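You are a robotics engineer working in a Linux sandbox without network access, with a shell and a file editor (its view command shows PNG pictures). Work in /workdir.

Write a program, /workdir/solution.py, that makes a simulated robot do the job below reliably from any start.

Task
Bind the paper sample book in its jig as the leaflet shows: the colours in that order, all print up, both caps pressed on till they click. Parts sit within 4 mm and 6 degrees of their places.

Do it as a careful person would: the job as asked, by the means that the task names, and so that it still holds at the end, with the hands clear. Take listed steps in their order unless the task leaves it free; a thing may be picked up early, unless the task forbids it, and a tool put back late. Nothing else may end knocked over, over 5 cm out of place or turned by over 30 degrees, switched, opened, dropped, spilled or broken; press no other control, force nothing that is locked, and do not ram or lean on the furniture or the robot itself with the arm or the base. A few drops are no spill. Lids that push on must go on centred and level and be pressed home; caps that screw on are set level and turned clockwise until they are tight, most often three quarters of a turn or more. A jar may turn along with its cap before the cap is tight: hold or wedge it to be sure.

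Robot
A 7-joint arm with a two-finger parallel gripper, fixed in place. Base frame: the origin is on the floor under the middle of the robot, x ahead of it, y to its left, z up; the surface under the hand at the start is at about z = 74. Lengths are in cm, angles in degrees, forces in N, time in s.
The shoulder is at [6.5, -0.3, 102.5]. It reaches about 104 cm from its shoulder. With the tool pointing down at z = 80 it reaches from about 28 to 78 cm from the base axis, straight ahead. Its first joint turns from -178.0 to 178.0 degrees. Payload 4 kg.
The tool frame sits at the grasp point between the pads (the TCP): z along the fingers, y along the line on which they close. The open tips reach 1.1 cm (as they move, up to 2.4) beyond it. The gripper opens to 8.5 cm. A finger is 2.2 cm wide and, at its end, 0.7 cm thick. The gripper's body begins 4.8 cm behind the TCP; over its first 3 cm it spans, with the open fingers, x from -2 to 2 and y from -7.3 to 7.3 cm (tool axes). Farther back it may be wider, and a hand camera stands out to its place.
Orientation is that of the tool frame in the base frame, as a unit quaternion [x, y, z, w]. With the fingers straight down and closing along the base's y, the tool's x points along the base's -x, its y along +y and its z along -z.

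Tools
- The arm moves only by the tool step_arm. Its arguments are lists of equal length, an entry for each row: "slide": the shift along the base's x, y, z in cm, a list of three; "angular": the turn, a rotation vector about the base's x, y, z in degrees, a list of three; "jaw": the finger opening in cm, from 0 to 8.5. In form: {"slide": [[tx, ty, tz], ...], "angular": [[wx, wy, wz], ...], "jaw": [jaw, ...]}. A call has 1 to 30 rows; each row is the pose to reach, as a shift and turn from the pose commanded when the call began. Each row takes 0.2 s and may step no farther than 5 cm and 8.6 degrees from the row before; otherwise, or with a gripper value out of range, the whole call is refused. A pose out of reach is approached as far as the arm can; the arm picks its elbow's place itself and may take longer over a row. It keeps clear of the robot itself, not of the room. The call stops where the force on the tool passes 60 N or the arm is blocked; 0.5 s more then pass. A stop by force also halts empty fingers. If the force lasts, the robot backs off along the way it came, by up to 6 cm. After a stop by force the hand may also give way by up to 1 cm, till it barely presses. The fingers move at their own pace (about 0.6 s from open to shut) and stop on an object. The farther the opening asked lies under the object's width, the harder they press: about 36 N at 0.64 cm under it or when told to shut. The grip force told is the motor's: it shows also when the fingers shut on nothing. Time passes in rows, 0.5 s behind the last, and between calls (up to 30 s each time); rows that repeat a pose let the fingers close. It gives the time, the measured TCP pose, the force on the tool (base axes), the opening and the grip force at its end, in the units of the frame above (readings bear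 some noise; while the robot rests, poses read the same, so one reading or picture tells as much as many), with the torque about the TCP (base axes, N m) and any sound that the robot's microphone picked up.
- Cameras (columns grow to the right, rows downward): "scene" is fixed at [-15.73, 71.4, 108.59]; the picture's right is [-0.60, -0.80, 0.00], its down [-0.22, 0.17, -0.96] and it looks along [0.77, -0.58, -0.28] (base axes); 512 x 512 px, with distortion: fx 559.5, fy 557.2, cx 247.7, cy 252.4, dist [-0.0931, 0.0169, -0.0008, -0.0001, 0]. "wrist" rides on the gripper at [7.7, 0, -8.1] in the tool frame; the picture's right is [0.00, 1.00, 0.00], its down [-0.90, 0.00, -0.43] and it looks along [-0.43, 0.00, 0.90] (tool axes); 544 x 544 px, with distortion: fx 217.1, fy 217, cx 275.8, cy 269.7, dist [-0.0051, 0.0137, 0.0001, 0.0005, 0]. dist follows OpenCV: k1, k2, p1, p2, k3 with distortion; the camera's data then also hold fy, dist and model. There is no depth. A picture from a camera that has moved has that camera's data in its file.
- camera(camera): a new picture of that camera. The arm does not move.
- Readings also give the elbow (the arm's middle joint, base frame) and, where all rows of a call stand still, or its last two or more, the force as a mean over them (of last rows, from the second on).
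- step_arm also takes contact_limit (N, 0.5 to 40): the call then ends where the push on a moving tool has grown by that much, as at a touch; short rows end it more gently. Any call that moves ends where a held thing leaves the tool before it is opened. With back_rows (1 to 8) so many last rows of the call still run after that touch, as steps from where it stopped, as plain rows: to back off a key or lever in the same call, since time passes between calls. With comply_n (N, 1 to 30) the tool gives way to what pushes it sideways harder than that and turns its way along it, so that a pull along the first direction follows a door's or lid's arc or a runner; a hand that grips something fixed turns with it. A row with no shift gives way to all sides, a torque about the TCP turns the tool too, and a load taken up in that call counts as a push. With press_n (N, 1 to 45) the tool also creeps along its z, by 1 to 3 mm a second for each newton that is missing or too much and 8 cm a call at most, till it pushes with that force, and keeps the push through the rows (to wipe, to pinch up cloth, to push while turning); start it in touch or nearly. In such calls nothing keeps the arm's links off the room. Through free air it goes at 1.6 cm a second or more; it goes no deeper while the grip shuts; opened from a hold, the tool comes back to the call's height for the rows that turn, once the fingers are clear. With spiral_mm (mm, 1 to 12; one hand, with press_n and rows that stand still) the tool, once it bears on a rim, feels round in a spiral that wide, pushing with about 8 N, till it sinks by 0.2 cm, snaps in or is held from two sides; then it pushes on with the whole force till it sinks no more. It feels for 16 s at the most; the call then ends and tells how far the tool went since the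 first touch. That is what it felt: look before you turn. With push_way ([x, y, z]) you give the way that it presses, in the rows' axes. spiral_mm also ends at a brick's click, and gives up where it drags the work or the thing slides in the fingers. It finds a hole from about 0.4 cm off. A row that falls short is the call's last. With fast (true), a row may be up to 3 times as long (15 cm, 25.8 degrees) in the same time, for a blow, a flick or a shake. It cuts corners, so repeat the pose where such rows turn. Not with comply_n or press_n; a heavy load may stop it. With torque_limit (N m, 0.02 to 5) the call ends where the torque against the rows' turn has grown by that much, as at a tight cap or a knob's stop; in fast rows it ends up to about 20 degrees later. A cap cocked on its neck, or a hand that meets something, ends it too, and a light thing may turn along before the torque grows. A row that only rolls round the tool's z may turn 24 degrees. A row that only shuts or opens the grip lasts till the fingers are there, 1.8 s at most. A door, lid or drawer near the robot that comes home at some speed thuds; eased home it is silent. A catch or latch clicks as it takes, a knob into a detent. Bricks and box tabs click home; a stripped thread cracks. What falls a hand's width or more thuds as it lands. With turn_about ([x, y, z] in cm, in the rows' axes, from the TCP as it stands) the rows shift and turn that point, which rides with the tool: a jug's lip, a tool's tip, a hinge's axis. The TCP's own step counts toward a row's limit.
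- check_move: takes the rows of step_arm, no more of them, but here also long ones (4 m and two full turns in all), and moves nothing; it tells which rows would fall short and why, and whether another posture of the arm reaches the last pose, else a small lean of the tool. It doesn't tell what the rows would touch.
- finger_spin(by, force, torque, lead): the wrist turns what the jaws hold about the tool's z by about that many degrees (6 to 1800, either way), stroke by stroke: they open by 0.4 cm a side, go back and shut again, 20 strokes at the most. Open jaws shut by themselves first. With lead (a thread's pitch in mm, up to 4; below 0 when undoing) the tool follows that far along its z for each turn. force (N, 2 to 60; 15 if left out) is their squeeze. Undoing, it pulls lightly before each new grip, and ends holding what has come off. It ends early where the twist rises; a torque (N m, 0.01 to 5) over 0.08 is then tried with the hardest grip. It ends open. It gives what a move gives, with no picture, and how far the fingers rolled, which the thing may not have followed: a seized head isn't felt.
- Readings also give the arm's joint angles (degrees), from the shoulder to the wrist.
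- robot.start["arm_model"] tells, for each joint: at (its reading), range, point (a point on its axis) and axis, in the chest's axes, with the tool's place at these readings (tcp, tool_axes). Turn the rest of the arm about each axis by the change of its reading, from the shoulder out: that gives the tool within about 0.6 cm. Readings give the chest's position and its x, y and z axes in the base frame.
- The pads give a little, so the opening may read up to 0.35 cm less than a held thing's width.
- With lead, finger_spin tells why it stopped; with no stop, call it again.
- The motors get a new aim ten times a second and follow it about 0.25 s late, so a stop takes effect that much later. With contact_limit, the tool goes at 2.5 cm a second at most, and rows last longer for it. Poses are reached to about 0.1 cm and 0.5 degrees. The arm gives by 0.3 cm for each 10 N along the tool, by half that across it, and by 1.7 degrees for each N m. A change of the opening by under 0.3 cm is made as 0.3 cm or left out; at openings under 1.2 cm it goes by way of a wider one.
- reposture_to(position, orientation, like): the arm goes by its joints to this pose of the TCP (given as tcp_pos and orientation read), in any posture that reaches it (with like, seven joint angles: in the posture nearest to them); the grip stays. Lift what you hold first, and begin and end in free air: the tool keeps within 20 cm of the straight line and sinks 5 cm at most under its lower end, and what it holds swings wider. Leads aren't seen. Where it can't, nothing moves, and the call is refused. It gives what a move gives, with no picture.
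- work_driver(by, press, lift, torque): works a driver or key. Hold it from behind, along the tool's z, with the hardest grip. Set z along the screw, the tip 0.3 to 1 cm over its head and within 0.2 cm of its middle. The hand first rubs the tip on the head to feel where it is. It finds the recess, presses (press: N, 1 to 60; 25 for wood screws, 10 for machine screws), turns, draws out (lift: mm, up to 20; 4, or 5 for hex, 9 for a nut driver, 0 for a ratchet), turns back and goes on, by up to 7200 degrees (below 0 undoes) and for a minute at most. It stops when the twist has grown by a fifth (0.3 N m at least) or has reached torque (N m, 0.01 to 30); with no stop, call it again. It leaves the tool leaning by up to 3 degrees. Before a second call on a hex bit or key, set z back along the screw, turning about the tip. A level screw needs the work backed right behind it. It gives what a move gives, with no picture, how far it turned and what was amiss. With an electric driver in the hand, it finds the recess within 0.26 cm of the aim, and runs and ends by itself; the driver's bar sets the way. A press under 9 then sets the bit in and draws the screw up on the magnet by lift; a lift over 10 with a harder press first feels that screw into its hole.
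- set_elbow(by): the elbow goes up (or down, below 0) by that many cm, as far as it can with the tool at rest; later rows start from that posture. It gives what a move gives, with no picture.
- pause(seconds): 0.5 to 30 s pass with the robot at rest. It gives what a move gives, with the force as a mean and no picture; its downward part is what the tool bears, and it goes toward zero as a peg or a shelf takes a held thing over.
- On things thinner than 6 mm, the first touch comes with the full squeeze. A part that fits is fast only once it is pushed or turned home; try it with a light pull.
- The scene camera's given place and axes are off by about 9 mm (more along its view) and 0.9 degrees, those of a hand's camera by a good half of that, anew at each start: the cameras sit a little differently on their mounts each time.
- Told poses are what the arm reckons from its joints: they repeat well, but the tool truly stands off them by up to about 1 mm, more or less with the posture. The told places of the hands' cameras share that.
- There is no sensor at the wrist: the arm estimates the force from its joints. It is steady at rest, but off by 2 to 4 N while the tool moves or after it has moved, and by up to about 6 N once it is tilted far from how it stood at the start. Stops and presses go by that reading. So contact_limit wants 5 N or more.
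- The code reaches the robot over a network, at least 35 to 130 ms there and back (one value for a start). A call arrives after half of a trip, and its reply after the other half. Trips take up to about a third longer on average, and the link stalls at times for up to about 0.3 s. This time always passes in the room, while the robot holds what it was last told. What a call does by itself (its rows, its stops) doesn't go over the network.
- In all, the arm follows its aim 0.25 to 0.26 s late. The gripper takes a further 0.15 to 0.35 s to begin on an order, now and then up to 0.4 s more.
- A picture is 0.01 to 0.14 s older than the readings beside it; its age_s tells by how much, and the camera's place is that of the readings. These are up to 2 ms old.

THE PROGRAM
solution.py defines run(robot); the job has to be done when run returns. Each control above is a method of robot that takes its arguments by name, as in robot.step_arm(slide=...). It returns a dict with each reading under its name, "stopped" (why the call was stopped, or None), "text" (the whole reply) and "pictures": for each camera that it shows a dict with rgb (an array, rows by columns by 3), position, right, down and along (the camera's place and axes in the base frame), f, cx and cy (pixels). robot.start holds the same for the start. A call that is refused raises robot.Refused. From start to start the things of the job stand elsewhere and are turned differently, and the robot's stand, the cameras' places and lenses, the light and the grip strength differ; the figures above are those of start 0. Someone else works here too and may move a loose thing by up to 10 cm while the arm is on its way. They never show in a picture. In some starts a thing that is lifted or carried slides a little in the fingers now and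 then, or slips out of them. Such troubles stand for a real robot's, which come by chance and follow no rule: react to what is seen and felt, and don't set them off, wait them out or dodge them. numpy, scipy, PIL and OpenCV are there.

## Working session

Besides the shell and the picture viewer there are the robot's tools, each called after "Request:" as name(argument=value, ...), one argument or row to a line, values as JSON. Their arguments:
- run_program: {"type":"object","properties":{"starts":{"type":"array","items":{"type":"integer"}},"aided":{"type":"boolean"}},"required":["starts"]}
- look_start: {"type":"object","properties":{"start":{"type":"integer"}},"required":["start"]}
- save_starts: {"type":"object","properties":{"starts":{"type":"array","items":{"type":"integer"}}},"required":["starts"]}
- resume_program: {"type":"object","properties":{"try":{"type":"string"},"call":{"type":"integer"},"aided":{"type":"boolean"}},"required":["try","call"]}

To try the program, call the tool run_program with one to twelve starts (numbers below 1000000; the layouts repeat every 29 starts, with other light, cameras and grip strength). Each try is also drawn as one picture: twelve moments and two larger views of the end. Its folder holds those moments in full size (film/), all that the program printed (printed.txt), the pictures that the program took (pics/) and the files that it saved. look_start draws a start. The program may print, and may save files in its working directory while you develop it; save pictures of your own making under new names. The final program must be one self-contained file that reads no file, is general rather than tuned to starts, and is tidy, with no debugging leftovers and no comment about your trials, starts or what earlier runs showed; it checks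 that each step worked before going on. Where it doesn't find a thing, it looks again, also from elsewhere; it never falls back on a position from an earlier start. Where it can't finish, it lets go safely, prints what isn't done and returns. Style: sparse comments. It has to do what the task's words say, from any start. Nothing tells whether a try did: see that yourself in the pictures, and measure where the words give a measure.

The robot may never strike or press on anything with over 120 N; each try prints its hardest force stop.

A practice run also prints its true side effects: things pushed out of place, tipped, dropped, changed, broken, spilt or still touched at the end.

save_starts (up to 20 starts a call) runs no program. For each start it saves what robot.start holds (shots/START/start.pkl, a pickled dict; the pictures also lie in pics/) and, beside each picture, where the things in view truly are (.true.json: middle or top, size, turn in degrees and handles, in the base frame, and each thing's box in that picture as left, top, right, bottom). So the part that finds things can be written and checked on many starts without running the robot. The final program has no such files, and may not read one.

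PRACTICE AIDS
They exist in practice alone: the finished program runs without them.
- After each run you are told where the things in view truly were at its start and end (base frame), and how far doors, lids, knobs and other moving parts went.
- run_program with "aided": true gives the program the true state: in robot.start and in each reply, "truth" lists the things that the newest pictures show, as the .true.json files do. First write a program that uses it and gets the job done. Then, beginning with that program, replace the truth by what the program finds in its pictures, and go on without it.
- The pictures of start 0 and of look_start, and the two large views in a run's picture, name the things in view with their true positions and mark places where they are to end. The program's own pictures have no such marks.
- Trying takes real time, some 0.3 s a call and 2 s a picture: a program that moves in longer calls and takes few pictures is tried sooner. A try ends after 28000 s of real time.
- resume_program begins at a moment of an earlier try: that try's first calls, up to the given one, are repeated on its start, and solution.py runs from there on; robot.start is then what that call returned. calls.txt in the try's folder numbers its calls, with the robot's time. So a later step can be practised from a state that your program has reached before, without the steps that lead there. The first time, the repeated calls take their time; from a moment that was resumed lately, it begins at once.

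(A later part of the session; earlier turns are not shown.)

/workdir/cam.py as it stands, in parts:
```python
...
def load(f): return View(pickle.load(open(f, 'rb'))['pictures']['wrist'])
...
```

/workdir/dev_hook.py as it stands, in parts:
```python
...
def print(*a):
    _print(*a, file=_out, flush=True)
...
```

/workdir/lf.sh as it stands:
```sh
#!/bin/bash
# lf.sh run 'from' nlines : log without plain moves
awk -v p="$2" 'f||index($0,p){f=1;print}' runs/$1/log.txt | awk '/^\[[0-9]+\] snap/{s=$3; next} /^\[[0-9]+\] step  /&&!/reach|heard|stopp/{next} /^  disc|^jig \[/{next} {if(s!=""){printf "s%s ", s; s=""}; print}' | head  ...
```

Request:
run_program(
  starts=[33,36,61,64,67,70],
  aided=true,
)

```text
start 33: the program ran to its end; ended at 2156 s after 1325 calls; force stops 0; side effects: none; picture: runs/031_start33/film.png
truly, at the start (base frame, cm): binding jig middle [63.1, 31.2, 76.3], turned 90.0 degrees; grey punched board middle [37.5, 32.6, 76.0], turned -45.0 degrees; purple sample pad middle [81.7, 1.8, 76.2], turned -45.0 degrees; blue sample pad middle [39.7, 57.3, 76.2], turned -45.0 degrees; green sample pad middle [77.1, 19.9, 76.2], turned -45.0 degrees; yellow sample pad middle [26.2, 43.9, 76.2], turned -45.0 degrees; orange sample pad middle [70.4, 13.2, 76.2], turned -45.0 degrees; red sample pad middle [44.3, 39.3, 76.2], turned -45.0 degrees; pink sample pad middle [88.5, 8.6, 76.2], turned -45.0 degrees; white sample pad middle [33.0, 50.6, 76.2], turned -45.0 degrees; black title board middle [51.0, 46.0, 76.0], turned -45.0 degrees; brass binding post middle [62.3, 7.1, 79.0], turned -45.0 degrees; brass binding post middle [66.5, 2.9, 79.0], turned -45.0 degrees; brass post cap middle [52.8, 15.6, 75.8],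 turned 170.0 degrees; brass post cap middle [63.6, -2.3, 75.8], turned 81.0 degrees
truly, at the end (base frame, cm): binding jig middle [60.0, 27.5, 76.3], turned 96.0 degrees; grey punched board middle [60.0, 27.5, 77.5], turned 96.0 degrees; purple sample pad middle [59.9, 27.4, 78.0], turned 97.0 degrees; blue sample pad middle [60.0, 27.5, 78.7], turned 96.0 degrees; green sample pad middle [59.9, 27.4, 79.4], turned 96.0 degrees; yellow sample pad middle [60.1, 27.5, 80.1], turned 96.0 degrees; orange sample pad middle [60.0, 27.5, 80.8], turned 96.0 degrees; red sample pad middle [59.9, 27.4, 81.5], turned 97.0 degrees; pink sample pad middle [59.9, 27.4, 82.2], turned 97.0 degrees; white sample pad middle [60.0, 27.4, 82.9], turned 97.0 degrees; black title board middle [53.7, 49.3, 74.1], turned -40.0 degrees; brass binding post middle [62.3, 22.1, 80.6], turned 8.0 degrees; brass binding post middle [58.9, 21.7, 80.6], turned 33.0 degrees; brass post cap middle [51.3, 10.8, 75.8], turned 176.0 degrees; brass post cap middle [64.1, -5.7, 75.8], turned 87.0 degrees; sample book board middle [54.7, 21.9, 74.9], turned -39.0 degrees
second post: it slipped out of the fingers
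grey: it slipped out of the fingers
blue: it slipped out of the fingers
green: it slipped out of the fingers
orange: it slipped out of the fingers
red: it slipped out of the fingers
pink: it slipped out of the fingers
black: it slipped out of the fingers
black: it slipped out of the fingers
black: there is no place to lay the black leaf down
black: there is no place to lay the black leaf down
black: there is no way to grip the black
black: there is no way to grip the black
black: there is no way to grip the black
black: the jig is not to be found
FAILED the jig is not to be found

start 36: the program ran to its end; ended at 1114 s after 775 calls; force stops 0; side effects: none; picture: runs/031_start36/film.png
truly, at the start (base frame, cm): binding jig middle [60.4, 24.3, 76.3], turned -167.0 degrees; grey punched board middle [41.1, 29.1, 76.0], turned -45.0 degrees; purple sample pad middle [85.3, -1.7, 76.2], turned -45.0 degrees; blue sample pad middle [43.2, 53.8, 76.2], turned -45.0 degrees; green sample pad middle [80.7, 16.3, 76.2], turned -45.0 degrees; yellow sample pad middle [29.8, 40.4, 76.2], turned -45.0 degrees; orange sample pad middle [74.0, 9.6, 76.2], turned -45.0 degrees; red sample pad middle [47.8, 35.8, 76.2], turned -45.0 degrees; pink sample pad middle [92.0, 5.0, 76.2], turned -45.0 degrees; white sample pad middle [36.5, 47.1, 76.2], turned -45.0 degrees; black title board middle [54.5, 42.5, 76.0], turned -45.0 degrees; brass binding post middle [65.8, 3.6, 79.0], turned -45.0 degrees; brass binding post middle [70.1, -0.6, 79.0], turned -45.0 degrees; brass post cap middle [76.7, -0.3, 75.8], turned 0.0 degrees; brass post cap middle [62.0, 8.8, 75.8], turned 62.0 degrees
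truly, at the end (base frame, cm): binding jig middle [60.4, 24.3, 76.3], turned -167.0 degrees; grey punched board middle [60.5, 24.3, 77.5], turned -167.0 degrees; purple sample pad middle [60.4, 24.3, 78.0], turned -167.0 degrees; blue sample pad middle [60.5, 24.3, 78.7], turned -166.0 degrees; green sample pad middle [60.5, 24.2, 79.4], turned -166.0 degrees; yellow sample pad middle [60.4, 24.4, 80.1], turned -167.0 degrees; orange sample pad middle [60.5, 24.3, 80.8], turned -167.0 degrees; red sample pad middle [60.5, 24.4, 81.5], turned -167.0 degrees; pink sample pad middle [60.5, 24.4, 82.2], turned -167.0 degrees; white sample pad middle [60.5, 24.4, 82.9], turned -167.0 degrees; black title board middle [60.5, 24.4, 83.4], turned -167.0 degrees; brass post cap middle [65.5, 27.2, 84.3], turned 25.0 degrees; brass post cap middle [66.3, 24.0, 84.3], turned 120.0 degrees; sample book board middle [60.9, 22.7, 74.9], turned -45.0 degrees
first post: it slipped out of the fingers
purple: it slipped out of the fingers
blue: it slipped out of the fingers
green: it slipped out of the fingers
yellow: it slipped out of the fingers
finished

start 61: the program ran to its end; ended at 2053 s after 1458 calls; force stops 0; side effects: none; picture: runs/031_start61/film.png
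truly, at the start (base frame, cm): binding jig middle [58.2, 32.5, 76.3], turned 40.0 degrees; grey punched board middle [37.5, 32.6, 76.0], turned -45.0 degrees; purple sample pad middle [81.7, 1.8, 76.2], turned -45.0 degrees; blue sample pad middle [39.7, 57.3, 76.2], turned -45.0 degrees; green sample pad middle [77.1, 19.9, 76.2], turned -45.0 degrees; yellow sample pad middle [26.2, 43.9, 76.2], turned -45.0 degrees; orange sample pad middle [70.4, 13.2, 76.2], turned -45.0 degrees; red sample pad middle [44.3, 39.3, 76.2], turned -45.0 degrees; pink sample pad middle [88.5, 8.6, 76.2], turned -45.0 degrees; white sample pad middle [33.0, 50.6, 76.2], turned -45.0 degrees; black title board middle [51.0, 46.0, 76.0], turned -45.0 degrees; brass binding post middle [62.3, 7.1, 79.0], turned -45.0 degrees; brass binding post middle [66.5, 2.9, 79.0], turned -45.0 degrees; brass post cap middle [74.7, 29.8, 75.8], turned 155.0 degrees; brass post cap middle [54.1, 14.8, 75.8], turned -93.0 degrees; sample book board middle [57.3, 26.2, 74.9], turned -45.0 degrees
truly, at the end (base frame, cm): binding jig middle [58.2, 32.5, 76.3], turned 40.0 degrees; grey punched board middle [58.3, 32.5, 77.5], turned 40.0 degrees; purple sample pad middle [58.3, 32.5, 78.0], turned 40.0 degrees; blue sample pad middle [58.2, 32.5, 78.7], turned 41.0 degrees; green sample pad middle [58.2, 32.5, 79.4], turned 41.0 degrees; yellow sample pad middle [58.3, 32.5, 80.1], turned 40.0 degrees; orange sample pad middle [58.3, 32.5, 80.8], turned 41.0 degrees; red sample pad middle [58.2, 32.6, 81.5], turned 41.0 degrees; pink sample pad middle [58.3, 32.5, 82.2], turned 40.0 degrees; white sample pad middle [58.3, 32.5, 82.9], turned 40.0 degrees; black title board middle [58.3, 32.5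, 83.4], turned 40.0 degrees; brass post cap middle [55.1, 27.6, 84.3], turned 165.0 degrees; brass post cap middle [52.9, 30.2, 84.3], turned -70.0 degrees; sample book board middle [57.3, 26.2, 74.9], turned -45.0 degrees
grey: it slipped out of the fingers
grey: it slipped out of the fingers
second post: the post does not stand in its socket
second post: the post does not stand in its socket
grey: the grey is not where it was
grey: the grey is not where it was
grey: the grey leaf does not go over the posts
grey: it slipped out of the fingers
first cap: it slipped out of the fingers
second cap: it slipped out of the fingers
second cap: the second cap is not where it was
finished

start 64: the program ran to its end; ended at 1657 s after 1132 calls; force stops 0; side effects: sample orange is still touched; picture: runs/031_start64/film.png
truly, at the start (base frame, cm): binding jig middle [59.8, 30.1, 76.3], turned 11.0 degrees; grey punched board middle [41.1, 36.1, 76.0], turned -45.0 degrees; purple sample pad middle [85.3, 5.4, 76.2], turned -45.0 degrees; blue sample pad middle [43.2, 60.9, 76.2], turned -45.0 degrees; green sample pad middle [80.7, 23.4, 76.2], turned -45.0 degrees; yellow sample pad middle [29.8, 47.4, 76.2], turned -45.0 degrees; orange sample pad middle [74.0, 16.7, 76.2], turned -45.0 degrees; red sample pad middle [47.8, 42.9, 76.2], turned -45.0 degrees; pink sample pad middle [92.0, 12.1, 76.2], turned -45.0 degrees; white sample pad middle [36.5, 54.2, 76.2], turned -45.0 degrees; black title board middle [54.5, 49.6, 76.0], turned -45.0 degrees; brass binding post middle [65.8, 10.7, 79.0], turned -45.0 degrees; brass binding post middle [70.1, 6.4, 79.0], turned -45.0 degrees; brass post cap middle [84.7, -11.0, 74.8], turned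 43.0 degrees; brass post cap middle [74.7, -9.9, 74.6], turned -45.0 degrees
truly, at the end (base frame, cm): binding jig middle [59.7, 30.1, 76.3], turned 11.0 degrees; grey punched board middle [55.3, 36.4, 77.6], turned 101.0 degrees; purple sample pad middle [55.8, 36.5, 78.0], turned 97.0 degrees; blue sample pad middle [55.9, 36.8, 78.6], turned 97.0 degrees; green sample pad middle [56.3, 36.9, 79.3], turned 93.0 degrees; yellow sample pad middle [56.5, 37.1, 80.0], turned 92.0 degrees; orange sample pad middle [62.0, 30.5, 86.3], turned 12.0 degrees; red sample pad middle [47.7, 43.0, 76.2], turned -47.0 degrees; pink sample pad middle [92.0, 12.1, 76.2], turned -45.0 degrees; white sample pad middle [36.5, 54.2, 76.2], turned -45.0 degrees; black title board middle [54.5, 49.6, 76.0], turned -45.0 degrees; brass binding post middle [58.3, 31.8, 81.3], turned 88.0 degrees; brass binding post middle [54.9, 31.7, 81.2], turned 88.0 degrees; brass post cap middle [84.7, -11.0, 74.8], turned 43.0 degrees; brass post cap middle [74.7, -9.9, 74.6], turned -45.0 degrees; sample book board middle [60.9, 29.8, 74.9], turned -45.0 degrees
truly, parts that move: brown mailer right inner wall turns from 90 (shut) to 0 (open) degrees: -0 at the start, -0 to -0 on the way, -0 at the end
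second post: it slipped out of the fingers
second post: the post does not stand in its socket
grey: it slipped out of the fingers
grey: there is no place to lay the grey leaf down
purple: it slipped out of the fingers
orange: it slipped out of the fingers
orange: the posts are not where they were
orange: the posts are not where they were
orange: the posts are not where they were
orange: the posts are not where they were
orange: the posts are not where they were
orange: the posts are not where they were
orange: the posts are not where they were
FAILED the posts are not where they were

start 67: the program ran to its end; ended at 606 s after 379 calls; force stops 0; side effects: binding post is still touched; picture: runs/031_start67/film.png
truly, at the start (base frame, cm): binding jig middle [68.5, 29.1, 76.2], turned -136.0 degrees; grey punched board middle [37.5, 32.6, 76.0], turned -45.0 degrees; purple sample pad middle [81.7, 1.8, 76.2], turned -45.0 degrees; blue sample pad middle [39.7, 57.3, 76.2], turned -45.0 degrees; green sample pad middle [77.1, 19.9, 76.2], turned -45.0 degrees; yellow sample pad middle [26.2, 43.9, 76.2], turned -45.0 degrees; orange sample pad middle [70.4, 13.2, 76.2], turned -45.0 degrees; red sample pad middle [44.3, 39.3, 76.2], turned -45.0 degrees; pink sample pad middle [88.5, 8.6, 76.2], turned -45.0 degrees; white sample pad middle [33.0, 50.6, 76.2], turned -45.0 degrees; black title board middle [51.0, 46.0, 76.0], turned -45.0 degrees; brass binding post middle [62.3, 7.1, 79.0], turned -45.0 degrees; brass binding post middle [66.5, 2.9, 79.0], turned -45.0 degrees; brass post cap middle [48.5, 15.3, 75.8], turned 10.0 degrees; brass post cap middle [52.8, 18.0, 75.8], turned 138.0 degrees; sample book board middle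 [57.3, 26.2, 74.9], turned -45.0 degrees
truly, at the end (base frame, cm): binding jig middle [68.5, 29.1, 76.2], turned -135.0 degrees; grey punched board middle [37.5, 32.6, 76.0], turned -45.0 degrees; purple sample pad middle [81.7, 1.8, 76.2], turned -45.0 degrees; blue sample pad middle [39.7, 57.3, 76.2], turned -45.0 degrees; green sample pad middle [77.1, 19.9, 76.2], turned -45.0 degrees; yellow sample pad middle [26.2, 43.9, 76.2], turned -45.0 degrees; orange sample pad middle [70.5, 13.2, 76.2], turned -44.0 degrees; red sample pad middle [44.3, 39.3, 76.2], turned -45.0 degrees; pink sample pad middle [88.5, 8.6, 76.2], turned -45.0 degrees; white sample pad middle [33.0, 50.6, 76.2], turned -45.0 degrees; black title board middle [51.0, 46.0, 76.0], turned -45.0 degrees; brass binding post middle [71.4, 34.2, 80.4], turned -25.0 degrees; brass binding post middle [69.8, 4.9, 78.0], turned -67.0 degrees; sample book board middle [57.3, 26.2, 74.9], turned -45.0 degrees
second post: it slipped out of the fingers
second post: there is no place to set the second post down
second post: there is no place to set the second post down
second post: there is no place to set the second post down
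second post: there is no place to set the second post down
second post: there is no place to set the second post down
second post: there is no place to set the second post down
second post: there is no place to set the second post down
FAILED there is no place to set the second post down

start 70: the program ran to its end; ended at 377 s after 225 calls; force stops 0; side effects: none; picture: runs/031_start70/film.png
truly, at the start (base frame, cm): binding jig middle [67.8, 32.7, 76.2], turned -123.0 degrees; grey punched board middle [37.5, 32.6, 76.0], turned -45.0 degrees; purple sample pad middle [81.7, 1.8, 76.2], turned -45.0 degrees; blue sample pad middle [39.7, 57.3, 76.2], turned -45.0 degrees; green sample pad middle [77.1, 19.9, 76.2], turned -45.0 degrees; yellow sample pad middle [26.2, 43.9, 76.2], turned -45.0 degrees; orange sample pad middle [70.4, 13.2, 76.2], turned -45.0 degrees; red sample pad middle [44.3, 39.3, 76.2], turned -45.0 degrees; pink sample pad middle [88.5, 8.6, 76.2], turned -45.0 degrees; white sample pad middle [33.0, 50.6, 76.2], turned -45.0 degrees; black title board middle [51.0, 46.0, 76.0], turned -45.0 degrees; brass binding post middle [62.3, 7.1, 79.0], turned -45.0 degrees; brass binding post middle [66.5, 2.9, 79.0], turned -45.0 degrees; brass post cap middle [63.5, 19.7, 75.8], turned -54.0 degrees; brass post cap middle [62.5, -1.4, 75.8], turned 67.0 degrees
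truly, at the end (base frame, cm): binding jig middle [67.8, 32.7, 76.2], turned -123.0 degrees; grey punched board middle [37.5, 32.6, 76.0], turned -45.0 degrees; purple sample pad middle [81.7, 1.8, 76.2], turned -45.0 degrees; blue sample pad middle [39.7, 57.3, 76.2], turned -45.0 degrees; green sample pad middle [77.1, 19.9, 76.2], turned -45.0 degrees; yellow sample pad middle [26.2, 43.9, 76.2], turned -45.0 degrees; orange sample pad middle [70.4, 13.2, 76.2], turned -45.0 degrees; red sample pad middle [44.3, 39.3, 76.2], turned -45.0 degrees; pink sample pad middle [88.5, 8.6, 76.2], turned -45.0 degrees; white sample pad middle [33.0, 50.6, 76.2], turned -45.0 degrees; black title board middle [51.0, 46.0, 76.0], turned -45.0 degrees; brass binding post middle [64.0, 23.3, 75.8], turned -111.0 degrees; brass binding post middle [66.5, 2.9, 79.0], turned -45.0 degrees; brass post cap middle [63.5, 19.7, 75.8], turned -54.0 degrees; brass post cap middle [62.5, -1.4, 75.8], turned 67.0 degrees; sample book board middle [57.3, 26.2, 74.9], turned -45.0 degrees
first post: it slipped out of the fingers
first post: there is no way to grip the first post
first post: there is no way to grip the first post
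first post: there is no way to grip the first post
first post: there is no way to grip the first post
first post: there is no way to grip the first post
first post: there is no way to grip the first post
first post: there is no way to grip the first post
FAILED there is no way to grip the first post
```

```bash
cd /workdir && ./lf.sh 031_start64 "=== begin second post" 400 150 | grep -vE "confirm|^  searched|^socket 1" | awk 'NR<=95' | cut -c1-150
```

```text
=== begin second post 98
s35 post shares [0.   0.96] [70.12  6.45 75.16] [0. 0. 1.]
[116] {cl: 8} 188.3 [70.12, 6.49, 82.29] yaw 6.1 tilt 0.1 F [-0.3, 0.9, 2.0] w 2.6 0.1 q-12,68  
second post: it slipped out of the fingers
s40 jig share [ 0.   -0.01  0.01] [0.96 0.96]
socket 0 1.0 [ 0.02  0.02 -0.  ] [0.03 0.04 7.6 ] True
=== begin second post 131
s43 post shares [0.   0.49 0.85 0.85 0.85 0.85 0.85] [70.35  6.22 76.26] [ 0.7  -0.71 -0.1 ]
[150] {cl: 8} 242.5 [72.39, 4.14, 77.97] yaw 134.7 tilt 0.4 F [1.1, 1.0, 1.3] w 2.64 0.1 q7,67  
[156] {cl: 6} 256.1 [63.51, 23.42, 77.89] yaw 21.9 tilt -0.9 F [-0.2, -0.9, 1.0] w 0.59 38.0 q-12,60 STOP 9 
s48 post shares [0.   0.82 0.82 0.82 0.82] [66.35 24.62 76.1 ] [-0.92 -0.37 -0.08]
[176] {cl: 8} 284.7 [63.17, 23.32, 77.46] yaw 21.8 tilt 61.7 F [1.2, -2.0, 2.4] w 1.8 0.1 q-8,-69  
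[181] repo  298.7 [50.43, 18.11, 107.97] yaw 22.3 tilt 0.1 F [0.6, 0.3, -0.2] w 0.59 38.4 q-1,85  
s51   searched 0.4 0.8
held second post [0.09 0.11 3.76] [-0.27  0.11  0.03] [ 0.09 -7.22 -0.02] 0.8
[186] {cl: 6} 308.6 [54.66, 31.65, 80.97] yaw 152.4 tilt -25.0 F [0.5, -0.7, 1.3] w 0.59 38.6 q48,49 STOP 8 
felt [ 0.02 -0.04  0.21]
s52   searched 0.63 0.91
held second post [-0.18  0.16  3.95] [-0.37  0.05 -0.  ] [-0.27 -9.71  0.23] 0.91
[192] {cl: 6} 314.9 [53.11, 31.0, 80.99] yaw 152.5 tilt -15.1 F [0.8, 1.0, -1.0] w 0.59 38.9 q41,49 STOP 6 
insert [0. 0. 0.] -0.08524094904471724
[198] {cl: 6} 321.6 [53.11, 31.07, 80.99] yaw 152.3 tilt -15.4 F [-0.1, -0.4, 0.0] w 0.59 38.2 q41,50 STOP 6 
insert [0.09 0.   0.  ] -0.08524094904471724
[204] {cl: 6} 328.7 [53.3, 31.0, 80.66] yaw 152.9 tilt -15.0 F [2.0, -0.7, 0.8] w 0.59 38.0 q41,49 STOP 8 
insert [0.05 0.08 0.  ] -0.41524094904471553
s55 jig share [-0.08  0.05 -0.01] [0.92 0.92]
socket 0 0.96 [ 0.02  0.02 -0.  ] [0.02 0.07 7.6 ] True
second post: the post does not stand in its socket
s58 jig share [-0.    0.01  0.02] [0.94 0.94]
socket 0 0.96 [ 0.03  0.03 -0.  ] [0.02 0.07 7.6 ] True
=== begin second post 228
s61 post shares [0.   0.45 0.44 0.   0.   0.79 0.79 0.79] [53.88 30.85 77.77] [ 0.92 -0.4  -0.01]
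[247] {cl: 8} 396.2 [56.77, 29.56, 80.04] yaw -23.6 tilt -30.2 F [0.2, -0.2, 4.0] w 1.76 0.0 q-52,101  
s64 held second post [-1.52 -0.04  3.71] [ 0.03 -0.04  0.03] [-0.01  0.48 -0.02] 0.97
[255] {cl: 6} 409.2 [49.47, 30.21, 80.59] yaw 2.5 tilt 60.0 F [1.4, -2.3, 0.5] w 0.59 38.1 q-37,-31 STOP 8 
felt [-0.17  0.09  0.1 ]
s65 held second post [-1.62 -0.05  3.75] [-0.01 -0.01 -0.  ] [-0.05 -0.57 -0.08] 0.94
[262] {cl: 6} 417.0 [51.69, 30.52, 79.97] yaw 2.7 tilt 60.5 F [0.7, -2.3, 0.6] w 0.59 38.2 q-36,-31 STOP 9 
insert [0. 0. 0.] -0.6092376197100435
[267] repo  428.9 [45.88, 26.63, 107.96] yaw 33.8 tilt 0.3 F [0.7, 0.3, -1.0] w 2.6 0.0 q-2,85  
s68 jig share [-0.04  0.04 -0.04] [0.93 0.93]
socket 0 1.0 [ 0.02  0.04 -0.  ] [0.01 0.06 7.6 ] True
=== done second post
=== begin grey 276
[284] {cl: 8} 450.2 [41.18, 36.21, 77.5] yaw 134.8 tilt -0.4 F [0.2, 0.3, 0.9] w 7.24 0.0 q37,48  
s71 held grey [-0.04  0.12  1.38] [-0.02  0.12  0.01] [-0.08  0.05  0.02] 0.95
grey: it slipped out of the fingers
s74 jig share [-0.02 -0.    0.02] [0.95 0.95]
socket 0 1.0 [ 0.03  0.02 -0.  ] [0.02 0.04 7.6 ] True
hang grey [0.44 0.36 0.41 0.39 0.36 0.42 0.39 0.5  0.39 0.38 0.37 0.47 0.41 0.36 0.38 0.38 0.4  0.35 0.4  0.4  0.39 0.45 0.49] [-0.04  0.01  0.03] [-0
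  shown 72 72
=== begin grey 303
s77 leaf share grey 0.89 [53.97 37.07 76.57] [ 0.14 -0.12  0.98]
s78 verified 0.96 ('grey', (0.11999781892233398))
s79 contrast grey 0.023961252 0.15288785
[322] {cl: 10} 519.1 [54.02, 37.05, 78.74] yaw 29.9 tilt 0.2 F [-0.3, -0.1, 2.5] w 0.0 31.6 q-16,58 STOP 12 
[326] {cl: 8} 524.2 [55.26, 37.81, 78.73] yaw 29.9 tilt 0.2 F [1.2, 0.0, 1.1] w 0.0 32.0 q-16,60 STOP 5 
[330] {cl: 8} 530.1 [56.57, 38.59, 78.67] yaw 29.9 tilt 0.2 F [0.6, -2.2, 2.2] w 0.0 32.2 q-15,62 STOP 5 
[334] {cl: 8} 536.0 [57.88, 39.35, 78.64] yaw 29.9 tilt 0.2 F [0.3, 0.2, 1.7] w 0.0 31.9 q-15,65 STOP 5 
s82 leaf share grey 0.93 [57.23 39.14 76.47] [ 0.12 -0.1   0.99]
s83 verified 0.95 ('grey', (0.13178589806075566))
[352] {cl: 8} 561.7 [56.94, 38.81, 77.82] yaw 19.2 tilt 10.2 F [0.6, -0.1, 1.6] w 6.51 0.1 q-28,41  
s86 held grey [ 0.11 -0.04  1.56] [ 0.1  -0.04 -0.01] [0.38 0.28 0.03] 0.91
s87 held grey [ 0.07 -0.09  1.48] [-0.04 -0.05 -0.07] [-0.34  0.34 -0.08] 0.93
[361] {cl: 6} 574.2 [40.82, 36.37, 77.59] yaw -44.9 tilt 14.4 F [0.5, -1.5, 0.8] w 5.61 38.9 q-28,47 STOP 7 
s88 contrast grey 0.02482727 0.15288785
[375] {cl: 8} 596.4 [40.67, 36.62, 77.52] yaw -45.3 tilt 40.4 F [0.7, -0.3, 0.7] w 7.24 0.0 q-20,56  
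s91 held grey [-0.49 -0.08  1.58] [-0.11 -0.08  0.12] [ 0.57  1.57 -0.08] 0.88
grey: there is no place to lay the grey leaf down
[383] {cl: 6} 608.1 [40.59, 36.59, 77.57] yaw -45.7 tilt 39.3 F [-0.1, 0.0, 4.2] w 5.61 38.8 q-21,56  
s94 jig share [0.02 0.01 0.01] [0.94 0.94]
socket 0 0.99 [ 0.03  0.04 -0.  ] [0.02 0.04 7.6 ] True
hang grey [0.45 0.4  0.39 0.39 0.42 0.44 0.4  0.49 0.37 0.39 0.36 0.43 0.37 0.37 0.37 0.36 0.41 0.4  0.43 0.43 0.41 0.42 0.48] [-0.04  0.    0.07] [ 0
  shown 72 72
=== begin grey 395
s97 leaf share grey 0.85 [41.12 36.2  76.21] [0.03 0.03 1.  ]
s98 verified 0.91 ('grey', (0.10773581636538976))
s99 contrast grey 0.025831392 0.15288785
[416] {cl: 8} 661.1 [40.66, 36.65, 77.41] yaw -45.4 tilt 40.5 F [-0.8, 0.7, 0.7] w 7.24 0.0 q0,54  
s102 held grey [-0.39 -0.1   1.53] [-0.02 -0.1   0.09] [0.24 1.13 0.11] 0.94
s103 held grey [-0.31 -0.12  1.49] [ 0.08 -0.02 -0.05] [ 0.4  -2.    0.39] 0.93
[425] {cl: 6} 675.7 [38.58, 38.66, 82.06] yaw -44.2 tilt -65.0 F [-0.6, -0.4, 3.1] w 5.61 38.5 q-61,89 STOP 8 
s106 leaf share grey 0.9 [40.73 36.71 76.14] [0.01 0.02 1.  ]
s107 verified 0.91 ('grey', (0.10494146649279286))
s108 contrast grey 0.15813696 0.15288785
[447] {cl: 8} 708.5 [40.67, 36.72, 77.44] yaw -45.2 tilt 0.1 F [0.6, -0.4, 0.9] w 7.24 0.0 q-18,42  
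s111 held grey [ 0.   -0.1   1.33] [-0.02 -0.1   0.02] [0.06 0.   0.04] 0.95
s112 held grey [-0.06  0.03  1.3 ] [-0.06  0.12 -0.03] [ 0.12  0.04 -0.01] 0.81
[459] {cl: 6} 729.2 [59.87, 30.07, 85.6] yaw -168.6 tilt 0.2 F [0.3, 0.0, 1.3] w 5.61 39.4 q31,71  
lower 83.97505902919373 [0. 0. 0.] 0.020458143970884635
s113 held grey [-0.05  0.08  1.27] [ 0.01  0.05 -0.03] [-0.24  0.17 -0.08] 0.85
[462] {cl: 8} 733.7 [59.89, 30.02, 79.41] yaw -168.6 tilt -0.2 F [0.7, 0.2, 0.9] w 5.61 38.9 q33,64  
lower 77.85507729785492 [-0.   -0.03  0.  ] -0.019599981377453446
s114 hang grey [0.87 0.86 0.86 0.57 0.7  0.59 0.72 0.45 0.56 0.4  0.45 0.4  0.4  0.42 0.38 0.36 0.47 0.38 0.49 0.38 0.47 0.45 0.4 ] [ 0.02 -0.07 -0.02
  shown 24 24
```

```bash
cd /workdir && ./lf.sh 031_start64 "=== begin orange" 60 160 | grep -vE "confirm|^socket 1" | head -36; grep -n "=== begin orange" -A60 runs/031_start64/log.txt | grep -E "INJ" -B4 -A8 | cut -c1-170 | head -30
```

```text
=== begin orange 662
[669] {cl: 8} 1022.1 [74.07, 16.71, 77.52] yaw 135.1 tilt -0.2 F [0.0, 0.6, 0.7] w 7.24 0.0 q43,79  
s160 held orange [-0.01  0.1   0.98] [ 0.    0.1  -0.01] [ 0.22 -0.08  0.03] 0.98
orange: it slipped out of the fingers
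s163 jig share [-0.04 -0.05 -0.  ] [0.97 0.97]
hang orange [0.59 0.58 0.48 0.39 0.4  0.33 0.29 0.36 0.51 0.4  0.39 0.35 0.46] [-0.07 -0.03 -0.53] [ 0.14 -2.89  0.23]
  shown 13 72
=== begin orange 685
s166 leaf share orange 1.0 [67.39 23.   76.28] [-0.04  0.03  1.  ]
s167 verified 1.0 ('orange', (0.24985756164451609))
s168 contrast orange 0.23416708 0.21172002
[704] {cl: 8} 1079.9 [70.39, 23.56, 77.6] yaw -5.0 tilt 18.0 F [0.4, 0.1, 1.5] w 6.51 0.2 q0,39  
s171   searched 0.66 0.69
held orange [-3.25  0.09  0.08] [ 0.14  0.09 -0.39] [ 0.58 -7.64 -1.84] 0.66
s172 held orange [-3.31  0.17  0.16] [-0.06  0.08  0.09] [ 0.24  5.68 -0.64] 0.84
[713] {cl: 6} 1092.2 [43.37, 33.95, 78.1] yaw -47.4 tilt 17.4 F [0.4, 0.8, 0.5] w 5.61 34.6 q-4,44 STOP 5 
[724] {cl: 8} 1109.0 [41.36, 36.34, 77.5] yaw 133.3 tilt 0.1 F [-0.4, -0.2, 1.2] w 7.19 0.0 q27,44  
s175 held orange [-0.07  0.08  0.95] [ 0.01  0.08 -0.03] [-0.14 -0.01 -0.18] 0.99
s176 held orange [-0.16  0.04  0.98] [-0.09 -0.03  0.03] [ 0.74 -0.02 -0.13] 0.95
[738] {cl: 6} 1125.0 [59.74, 30.03, 86.92] yaw -169.2 tilt -0.2 F [-0.9, 1.0, 0.4] w 5.61 39.0 q34,73 STOP 5 
lower 83.57505902919372 [0. 0. 0.] 1.6681429104809098
s177 held orange [-0.15  0.08  0.95] [ 0.01  0.04 -0.02] [-0.04  0.07  0.07] 0.89
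s178 held orange [-0.16  0.03  0.98] [-0.01 -0.05  0.03] [ 0.02 -0.06 -0.01] 0.97
[749] {cl: 6} 1134.9 [59.8, 30.08, 86.95] yaw -169.2 tilt 0.3 F [-1.5, 0.7, 2.0] w 5.61 38.9 q34,74 STOP 6 
lower 83.57505902919372 [0. 0. 0.] 1.6925556341909669
s179 held orange [-0.15  0.06  0.95] [ 0.01  0.02 -0.03] [-0.14 -0.05 -0.03] 0.95
s180 held orange [-0.24  0.02  0.97] [-0.09 -0.03  0.02] [0.17 0.19 0.07] 0.95
orange: the posts are not where they were
[758] {cl: 6} 1146.2 [41.15, 36.38, 77.48] yaw 133.2 tilt 0.1 F [-1.0, -0.1, 1.1] w 5.61 39.1 q27,44 STOP 11 
s183 jig share [-0.05 -0.03 -0.  ] [0.96 0.96]
hang orange [0.35 0.38 0.32 0.28 0.31 0.34 0.36 0.31 0.32 0.36 0.35 0.34 0.42] [-0.02  0.05 -0.36] [ 0.67 -0.72  0.41]
  shown 12 72
=== begin orange 768
s186 leaf share orange 1.0 [41.24 36.42 76.57] [0.01 0.01 1.  ]
s187 verified 1.0 ('orange', (0.08773316158859183))
s188 contrast orange 0.1927694 0.21172002
874-[671] step  1025.8 [74.07, 16.7, 79.47] yaw 135.1 tilt -0.2 F [-0.3, -0.4, -0.5] M [0.16, -0.29, 0.18] w 5.61 39.4 q42,81  
875-[672] snap 160
876-held orange [-0.01  0.1   0.98] [ 0.    0.1  -0.01] [ 0.22 -0.08  0.03] 0.98
877-[673] step  1027.4 [74.05, 16.74, 88.62] yaw 135.1 tilt -0.2 F [0.1, -1.2, -0.1] M [0.32, -0.03, 0.07] w 5.61 39.1 q40,93  
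878-[675] step  1030.8 [66.52, 26.35, 88.67] yaw 172.4 tilt -0.2 F [-0.3, -0.5, -0.4] M [0.07, -0.11, 0.14] w 4.84 0.1 q44,85 INJECTED: the held thing left the tool 
879-orange: it slipped out of the fingers
880-[676] step  1032.0 [66.53, 26.36, 88.66] yaw 172.4 tilt -0.2 F [-0.3, -0.5, -0.3] M [0.05, -0.11, 0.12] w 4.84 0.1 q44,85  
881-[677] step  1033.7 [66.53, 26.36, 88.66] yaw 172.4 tilt -0.2 F [-0.1, -0.5, -0.4] M [0.06, -0.09, 0.12] w 6.56 0.0 q44,85  
882-[678] step  1034.7 [66.51, 26.32, 89.53] yaw 172.5 tilt -0.2 F [-0.6, -0.9, -2.0] M [0.1, -0.17, -0.02] w 6.56 0.0 q44,87  
883-[679] step  1040.1 [56.47, 48.6, 89.52] yaw 8.3 tilt 29.7 F [1.7, 0.5, -0.4] M [-0.17, 0.24, 0.03] w 8.51 0.1 q29,43  
884-[680] step  1042.3 [47.73, 37.14, 89.52] yaw -39.7 tilt 38.3 F [-0.2, 1.4, -0.3] M [-0.26, -0.19, 0.01] w 8.51 0.0 q25,63  
885-[681] snap 161
886-[682] step  1045.4 [50.48, 25.91, 93.44] yaw 30.3 tilt 15.4 F [0.0, -1.1, -0.5] M [0.15, 0.11, 0.1] w 8.51 0.1 q14,41  
```

```bash
cd /workdir && python3 - <<'E'
import pickle,glob
run='031_start64'; last={}
for f in sorted(glob.glob(f'runs/{run}/snap_*.pkl'))[150:]:
    T=pickle.load(open(f,'rb'))['truth'] or []
    c=[(t['name'][:6],t['centre'],t.get('yaw'),t.get('tilt')) for t in T if 'orange' in t['name'] or 'yellow' in t['name'] or 'binding post' in t['name']]
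    if c!=last: print(f[-7:-4],c); last=c
E
```

```text
151 [('yellow', [29.8, 47.5, 76.2], -45.0, 0), ('orange', [74.0, 16.7, 76.2], -45.0, 0), ('brass ', [54.6, 27.3, 80.6], -26.0, 0), ('brass ', [54.0, 30.6, 80.6], -6.0, 0)]
154 [('yellow', [29.8, 47.5, 78.2], -45.0, 0), ('orange', [74.0, 16.7, 76.2], -45.0, 0), ('brass ', [54.6, 27.3, 80.6], -26.0, 0), ('brass ', [54.0, 30.6, 80.6], -6.0, 0)]
155 [('yellow', [62.2, 30.5, 86.3], 11.0, 0), ('orange', [74.0, 16.7, 76.2], -45.0, 0), ('brass ', [54.6, 27.3, 80.6], -26.0, 0), ('brass ', [54.0, 30.6, 80.6], -6.0, 0)]
156 [('yellow', [59.7, 30.0, 84.0], 11.0, 0), ('orange', [74.0, 16.7, 76.2], -45.0, 0), ('brass ', [54.6, 27.3, 80.6], -26.0, 0), ('brass ', [54.0, 30.6, 80.6], -6.0, 0)]
157 [('yellow', [59.7, 30.1, 80.1], 11.0, 0), ('orange', [74.0, 16.7, 76.2], -45.0, 0), ('brass ', [54.6, 27.3, 80.6], -26.0, 0), ('brass ', [54.0, 30.6, 80.6], -6.0, 0)]
160 [('yellow', [59.7, 30.1, 80.1], 11.0, 0), ('orange', [74.0, 16.7, 78.2], -45.0, 0), ('brass ', [54.6, 27.3, 80.6], -26.0, 0), ('brass ', [54.0, 30.6, 80.6], -6.0, 0)]
161 [('yellow', [59.7, 30.1, 80.1], 12.0, 0), ('orange', [67.3, 23.0, 76.0], 7.0, 4), ('brass ', [54.6, 27.3, 80.6], -26.0, 0), ('brass ', [54.0, 30.6, 80.6], -6.0, 0)]
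171 [('yellow', [59.7, 30.1, 80.1], 12.0, 0), ('orange', [67.4, 23.0, 77.2], 2.0, 12), ('brass ', [54.6, 27.3, 80.6], -26.0, 0), ('brass ', [54.0, 30.6, 80.6], -6.0, 0)]
172 [('yellow', [56.1, 37.2, 80.0], 97.0, 10), ('orange', [41.2, 36.1, 77.5], -46.0, 14), ('brass ', [58.4, 32.1, 81.3], 94.0, 10), ('brass ', [55.2, 31.6, 81.3], 83.0, 16)]
173 [('yellow', [56.1, 37.2, 80.0], 97.0, 10), ('orange', [41.3, 36.2, 76.2], -47.0, 0), ('brass ', [58.4, 32.1, 81.3], 94.0, 10), ('brass ', [55.2, 31.6, 81.3], 83.0, 16)]
175 [('yellow', [56.1, 37.2, 80.0], 97.0, 10), ('orange', [41.4, 36.3, 78.2], -46.0, 0), ('brass ', [58.4, 32.1, 81.3], 94.0, 10), ('brass ', [55.2, 31.6, 81.3], 83.0, 16)]
176 [('yellow', [56.1, 37.2, 80.0], 97.0, 10), ('orange', [62.2, 30.5, 86.3], 11.0, 0), ('brass ', [58.4, 32.1, 81.3], 94.0, 10), ('brass ', [55.2, 31.6, 81.3], 83.0, 16)]
177 [('yellow', [56.2, 37.3, 80.0], 96.0, 11), ('orange', [59.8, 30.1, 85.7], 11.0, 1), ('brass ', [58.4, 32.1, 81.3], 94.0, 10), ('brass ', [55.2, 31.7, 81.3], 83.0, 17)]
178 [('yellow', [56.2, 37.2, 80.0], 96.0, 11), ('orange', [62.1, 30.4, 86.2], 11.0, 0), ('brass ', [58.4, 32.1, 81.3], 94.0, 10), ('brass ', [55.2, 31.7, 81.3], 83.0, 16)]
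179 [('yellow', [56.3, 37.3, 80.0], 96.0, 12), ('orange', [59.8, 30.1, 85.7], 11.0, 0), ('brass ', [58.5, 32.1, 81.3], 93.0, 12), ('brass ', [55.2, 31.7, 81.3], 85.0, 18)]
180 [('yellow', [56.2, 37.3, 80.0], 96.0, 11), ('orange', [62.1, 30.4, 86.3], 11.0, 0), ('brass ', [58.5, 32.1, 81.3], 93.0, 11), ('brass ', [55.2, 31.7, 81.2], 85.0, 18)]
181 [('yellow', [56.2, 37.3, 80.0], 96.0, 11), ('orange', [41.2, 36.4, 76.2], -47.0, 0), ('brass ', [58.5, 32.1, 81.3], 93.0, 11), ('brass ', [55.2, 31.7, 81.2], 85.0, 18)]
191 [('yellow', [56.2, 37.3, 80.0], 96.0, 12), ('orange', [41.2, 36.4, 78.3], -47.0, 1), ('brass ', [58.5, 32.1, 81.3], 93.0, 11), ('brass ', [55.2, 31.7, 81.2], 85.0, 18)]
192 [('yellow', [56.2, 37.3, 80.0], 96.0, 12), ('orange', [62.2, 30.4, 86.3], 11.0, 1), ('brass ', [58.5, 32.1, 81.3], 93.0, 12), ('brass ', [55.2, 31.7, 81.2], 85.0, 18)]
193 [('yellow', [56.3, 37.4, 80.0], 96.0, 12), ('orange', [59.8, 30.1, 85.7], 11.0, 0), ('brass ', [58.5, 32.2, 81.3], 93.0, 13), ('brass ', [55.2, 31.8, 81.2], 89.0, 19)]
194 [('yellow', [56.3, 37.3, 80.0], 96.0, 12), ('orange', [62.1, 30.5, 86.2], 11.0, 0), ('brass ', [58.5, 32.1, 81.3], 93.0, 12), ('brass ', [55.2, 31.8, 81.2], 89.0, 19)]
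195 [('yellow', [56.3, 37.3, 80.0], 95.0, 12), ('orange', [59.7, 30.1, 85.7], 11.0, 0), ('brass ', [58.5, 32.1, 81.3], 93.0, 12), ('brass ', [55.2, 31.8, 81.2], 91.0, 20)]
196 [('yellow', [56.3, 37.3, 80.0], 95.0, 12), ('orange', [62.1, 30.4, 86.2], 11.0, 0), ('brass ', [58.5, 32.1, 81.3], 93.0, 12), ('brass ', [55.2, 31.8, 81.2], 91.0, 20)]
197 [('yellow', [56.3, 37.3, 80.0], 95.0, 12), ('orange', [41.1, 36.5, 76.2], -47.0, 0), ('brass ', [58.5, 32.1, 81.3], 93.0, 12), ('brass ', [55.2, 31.8, 81.2], 91.0, 20)]
207 [('yellow', [56.3, 37.3, 80.0], 95.0, 12), ('orange', [41.2, 36.5, 78.2], -47.0, 0), ('brass ', [58.5, 32.1, 81.3], 93.0, 12), ('brass ', [55.2, 31.8, 81.2], 91.0, 20)]
208 [('yellow', [56.3, 37.3, 80.0], 95.0, 12), ('orange', [62.2, 30.4, 86.3], 11.0, 0), ('brass ', [58.5, 32.1, 81.3], 93.0, 12), ('brass ', [55.2, 31.8, 81.2], 91.0, 20)]
209 [('yellow', [56.3, 37.3, 80.0], 95.0, 12), ('orange', [59.8, 30.2, 85.6], 12.0, 1), ('brass ', [58.5, 32.2, 81.3], 93.0, 13), ('brass ', [55.2, 31.8, 81.2], 92.0, 20)]
210 [('yellow', [56.3, 37.3, 80.0], 95.0, 12), ('orange', [62.0, 30.4, 86.3], 11.0, 0), ('brass ', [58.5, 32.1, 81.3], 92.0, 12), ('brass ', [55.2, 31.8, 81.2], 92.0, 20)]
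211 [('yellow', [56.3, 37.3, 80.0], 95.0, 12), ('orange', [59.8, 30.0, 85.7], 11.0, 0), ('brass ', [58.5, 32.1, 81.3], 92.0, 13), ('brass ', [55.2, 31.8, 81.2], 92.0, 20)]
212 [('yellow', [56.3, 37.3, 80.0], 95.0, 12), ('orange', [62.0, 30.4, 86.3], 11.0, 0), ('brass ', [58.5, 32.1, 81.3], 92.0, 12), ('brass ', [55.2, 31.8, 81.2], 92.0, 20)]
213 [('yellow', [56.3, 37.3, 80.0], 95.0, 12), ('orange', [41.0, 36.5, 76.2], -47.0, 0), ('brass ', [58.5, 32.1, 81.3], 92.0, 12), ('brass ', [55.2, 31.8, 81.2], 92.0, 20)]
223 [('yellow', [56.3, 37.3, 80.0], 95.0, 12), ('orange', [41.1, 36.6, 78.3], -46.0, 0), ('brass ', [58.5, 32.1, 81.3], 92.0, 12), ('brass ', [55.2, 31.8, 81.2], 92.0, 20)]
224 [('yellow', [56.3, 37.3, 80.0], 95.0, 12), ('orange', [62.2, 30.4, 86.4], 11.0, 1), ('brass ', [58.5, 32.1, 81.3], 92.0, 12), ('brass ', [55.2, 31.8, 81.2], 92.0, 20)]
225 [('yellow', [56.4, 37.3, 80.0], 94.0, 12), ('orange', [59.8, 30.0, 85.7], 11.0, 0), ('brass ', [58.5, 32.0, 81.3], 92.0, 12), ('brass ', [55.1, 31.8, 81.2], 91.0, 20)]
226 [('yellow', [56.4, 37.3, 80.0], 94.0, 12), ('orange', [62.1, 30.4, 86.2], 11.0, 1), ('brass ', [58.5, 32.0, 81.3], 92.0, 12), ('brass ', [55.1, 31.8, 81.2], 91.0, 20)]
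227 [('yellow', [56.3, 37.3, 80.0], 94.0, 12), ('orange', [59.8, 30.1, 85.7], 11.0, 0), ('brass ', [58.4, 32.0, 81.3], 91.0, 12), ('brass ', [55.0, 31.8, 81.2], 92.0, 20)]
228 [('yellow', [56.3, 37.3, 80.0], 94.0, 12), ('orange', [62.1, 30.4, 86.2], 11.0, 0), ('brass ', [58.4, 32.0, 81.3], 91.0, 12), ('brass ', [55.0, 31.8, 81.2], 91.0, 20)]
229 [('yellow', [56.3, 37.3, 80.0], 94.0, 12), ('orange', [41.0, 36.5, 76.2], -47.0, 0), ('brass ', [58.4, 32.0, 81.3], 91.0, 12), ('brass ', [55.0, 31.8, 81.2], 91.0, 20)]
239 [('yellow', [56.3, 37.3, 80.0], 94.0, 12), ('orange', [41.0, 36.6, 78.2], -46.0, 0), ('brass ', [58.4, 32.0, 81.3], 91.0, 12), ('brass ', [55.0, 31.8, 81.2], 91.0, 20)]
240 [('yellow', [56.3, 37.3, 80.0], 94.0, 12), ('orange', [62.2, 30.5, 86.3], 11.0, 0), ('brass ', [58.4, 32.0, 81.3], 91.0, 12), ('brass ', [55.0, 31.8, 81.2], 91.0, 20)]
241 [('yellow', [56.4, 37.3, 80.0], 94.0, 12), ('orange', [59.9, 30.1, 85.7], 11.0, 0), ('brass ', [58.5, 32.0, 81.3], 91.0, 13), ('brass ', [55.1, 31.8, 81.2], 91.0, 21)]
242 [('yellow', [56.4, 37.3, 80.0], 93.0, 12), ('orange', [62.0, 30.4, 86.2], 11.0, 0), ('brass ', [58.4, 32.0, 81.3], 91.0, 12), ('brass ', [55.0, 31.8, 81.2], 90.0, 21)]
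243 [('yellow', [56.3, 37.2, 80.0], 93.0, 11), ('orange', [59.8, 30.0, 85.7], 11.0, 0), ('brass ', [58.2, 31.9, 81.3], 90.0, 11), ('brass ', [54.9, 31.8, 81.2], 89.0, 20)]
244 [('yellow', [56.3, 37.2, 80.0], 93.0, 12), ('orange', [62.0, 30.4, 86.2], 11.0, 1), ('brass ', [58.3, 31.9, 81.3], 90.0, 11), ('brass ', [54.9, 31.8, 81.2], 89.0, 20)]
245 [('yellow', [56.3, 37.2, 80.0], 93.0, 12), ('orange', [41.0, 36.5, 76.2], -47.0, 0), ('brass ', [58.3, 31.9, 81.3], 90.0, 11), ('brass ', [54.9, 31.8, 81.2], 89.0, 20)]
255 [('yellow', [56.3, 37.2, 80.0], 93.0, 12), ('orange', [41.1, 36.6, 78.2], -48.0, 0), ('brass ', [58.4, 31.9, 81.3], 90.0, 11), ('brass ', [54.9, 31.8, 81.2], 89.0, 20)]
256 [('yellow', [56.3, 37.2, 80.0], 93.0, 12), ('orange', [62.2, 30.5, 86.3], 11.0, 0), ('brass ', [58.4, 31.9, 81.3], 90.0, 11), ('brass ', [54.9, 31.8, 81.2], 89.0, 20)]
257 [('yellow', [56.4, 37.2, 80.0], 92.0, 12), ('orange', [59.8, 30.0, 85.7], 11.0, 1), ('brass ', [58.3, 31.9, 81.3], 89.0, 11), ('brass ', [54.9, 31.7, 81.2], 89.0, 20)]
258 [('yellow', [56.4, 37.2, 80.0], 92.0, 12), ('orange', [62.0, 30.4, 86.2], 11.0, 0), ('brass ', [58.4, 31.9, 81.3], 89.0, 12), ('brass ', [55.0, 31.7, 81.2], 89.0, 20)]
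259 [('yellow', [56.4, 37.2, 80.0], 92.0, 12), ('orange', [59.8, 30.1, 85.7], 11.0, 0), ('brass ', [58.4, 32.0, 81.3], 89.0, 13), ('brass ', [54.9, 31.8, 81.2], 88.0, 21)]
260 [('yellow', [56.4, 37.2, 80.0], 92.0, 12), ('orange', [62.1, 30.4, 86.2], 11.0, 0), ('brass ', [58.4, 31.9, 81.3], 89.0, 12), ('brass ', [54.9, 31.8, 81.2], 88.0, 21)]
261 [('yellow', [56.4, 37.2, 80.0], 92.0, 12), ('orange', [41.0, 36.5, 76.2], -47.0, 0), ('brass ', [58.4, 31.9, 81.3], 89.0, 12), ('brass ', [54.9, 31.8, 81.2], 88.0, 21)]
271 [('yellow', [56.4, 37.2, 80.0], 92.0, 12), ('orange', [41.1, 36.6, 78.3], -47.0, 0), ('brass ', [58.4, 31.9, 81.3], 89.0, 12), ('brass ', [54.9, 31.8, 81.2], 88.0, 20)]
272 [('yellow', [56.4, 37.2, 80.0], 92.0, 12), ('orange', [62.2, 30.5, 86.3], 11.0, 0), ('brass ', [58.3, 31.9, 81.3], 89.0, 12), ('brass ', [54.9, 31.7, 81.2], 88.0, 20)]
273 [('yellow', [56.4, 37.1, 80.0], 92.0, 12), ('orange', [59.7, 30.0, 85.6], 11.0, 1), ('brass ', [58.3, 31.8, 81.3], 89.0, 11), ('brass ', [54.9, 31.7, 81.2], 88.0, 20)]
274 [('yellow', [56.4, 37.2, 80.0], 92.0, 12), ('orange', [62.1, 30.5, 86.4], 11.0, 0), ('brass ', [58.3, 31.8, 81.3], 89.0, 12), ('brass ', [54.9, 31.7, 81.2], 88.0, 20)]
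275 [('yellow', [56.5, 37.1, 80.0], 92.0, 12), ('orange', [59.8, 30.1, 85.4], 11.0, 1), ('brass ', [58.4, 31.8, 81.3], 88.0, 11), ('brass ', [55.0, 31.7, 81.2], 88.0, 20)]
276 [('yellow', [56.5, 37.1, 80.0], 92.0, 12), ('orange', [62.0, 30.5, 86.3], 12.0, 0), ('brass ', [58.3, 31.8, 81.3], 88.0, 12), ('brass ', [54.9, 31.7, 81.2], 88.0, 20)]
```

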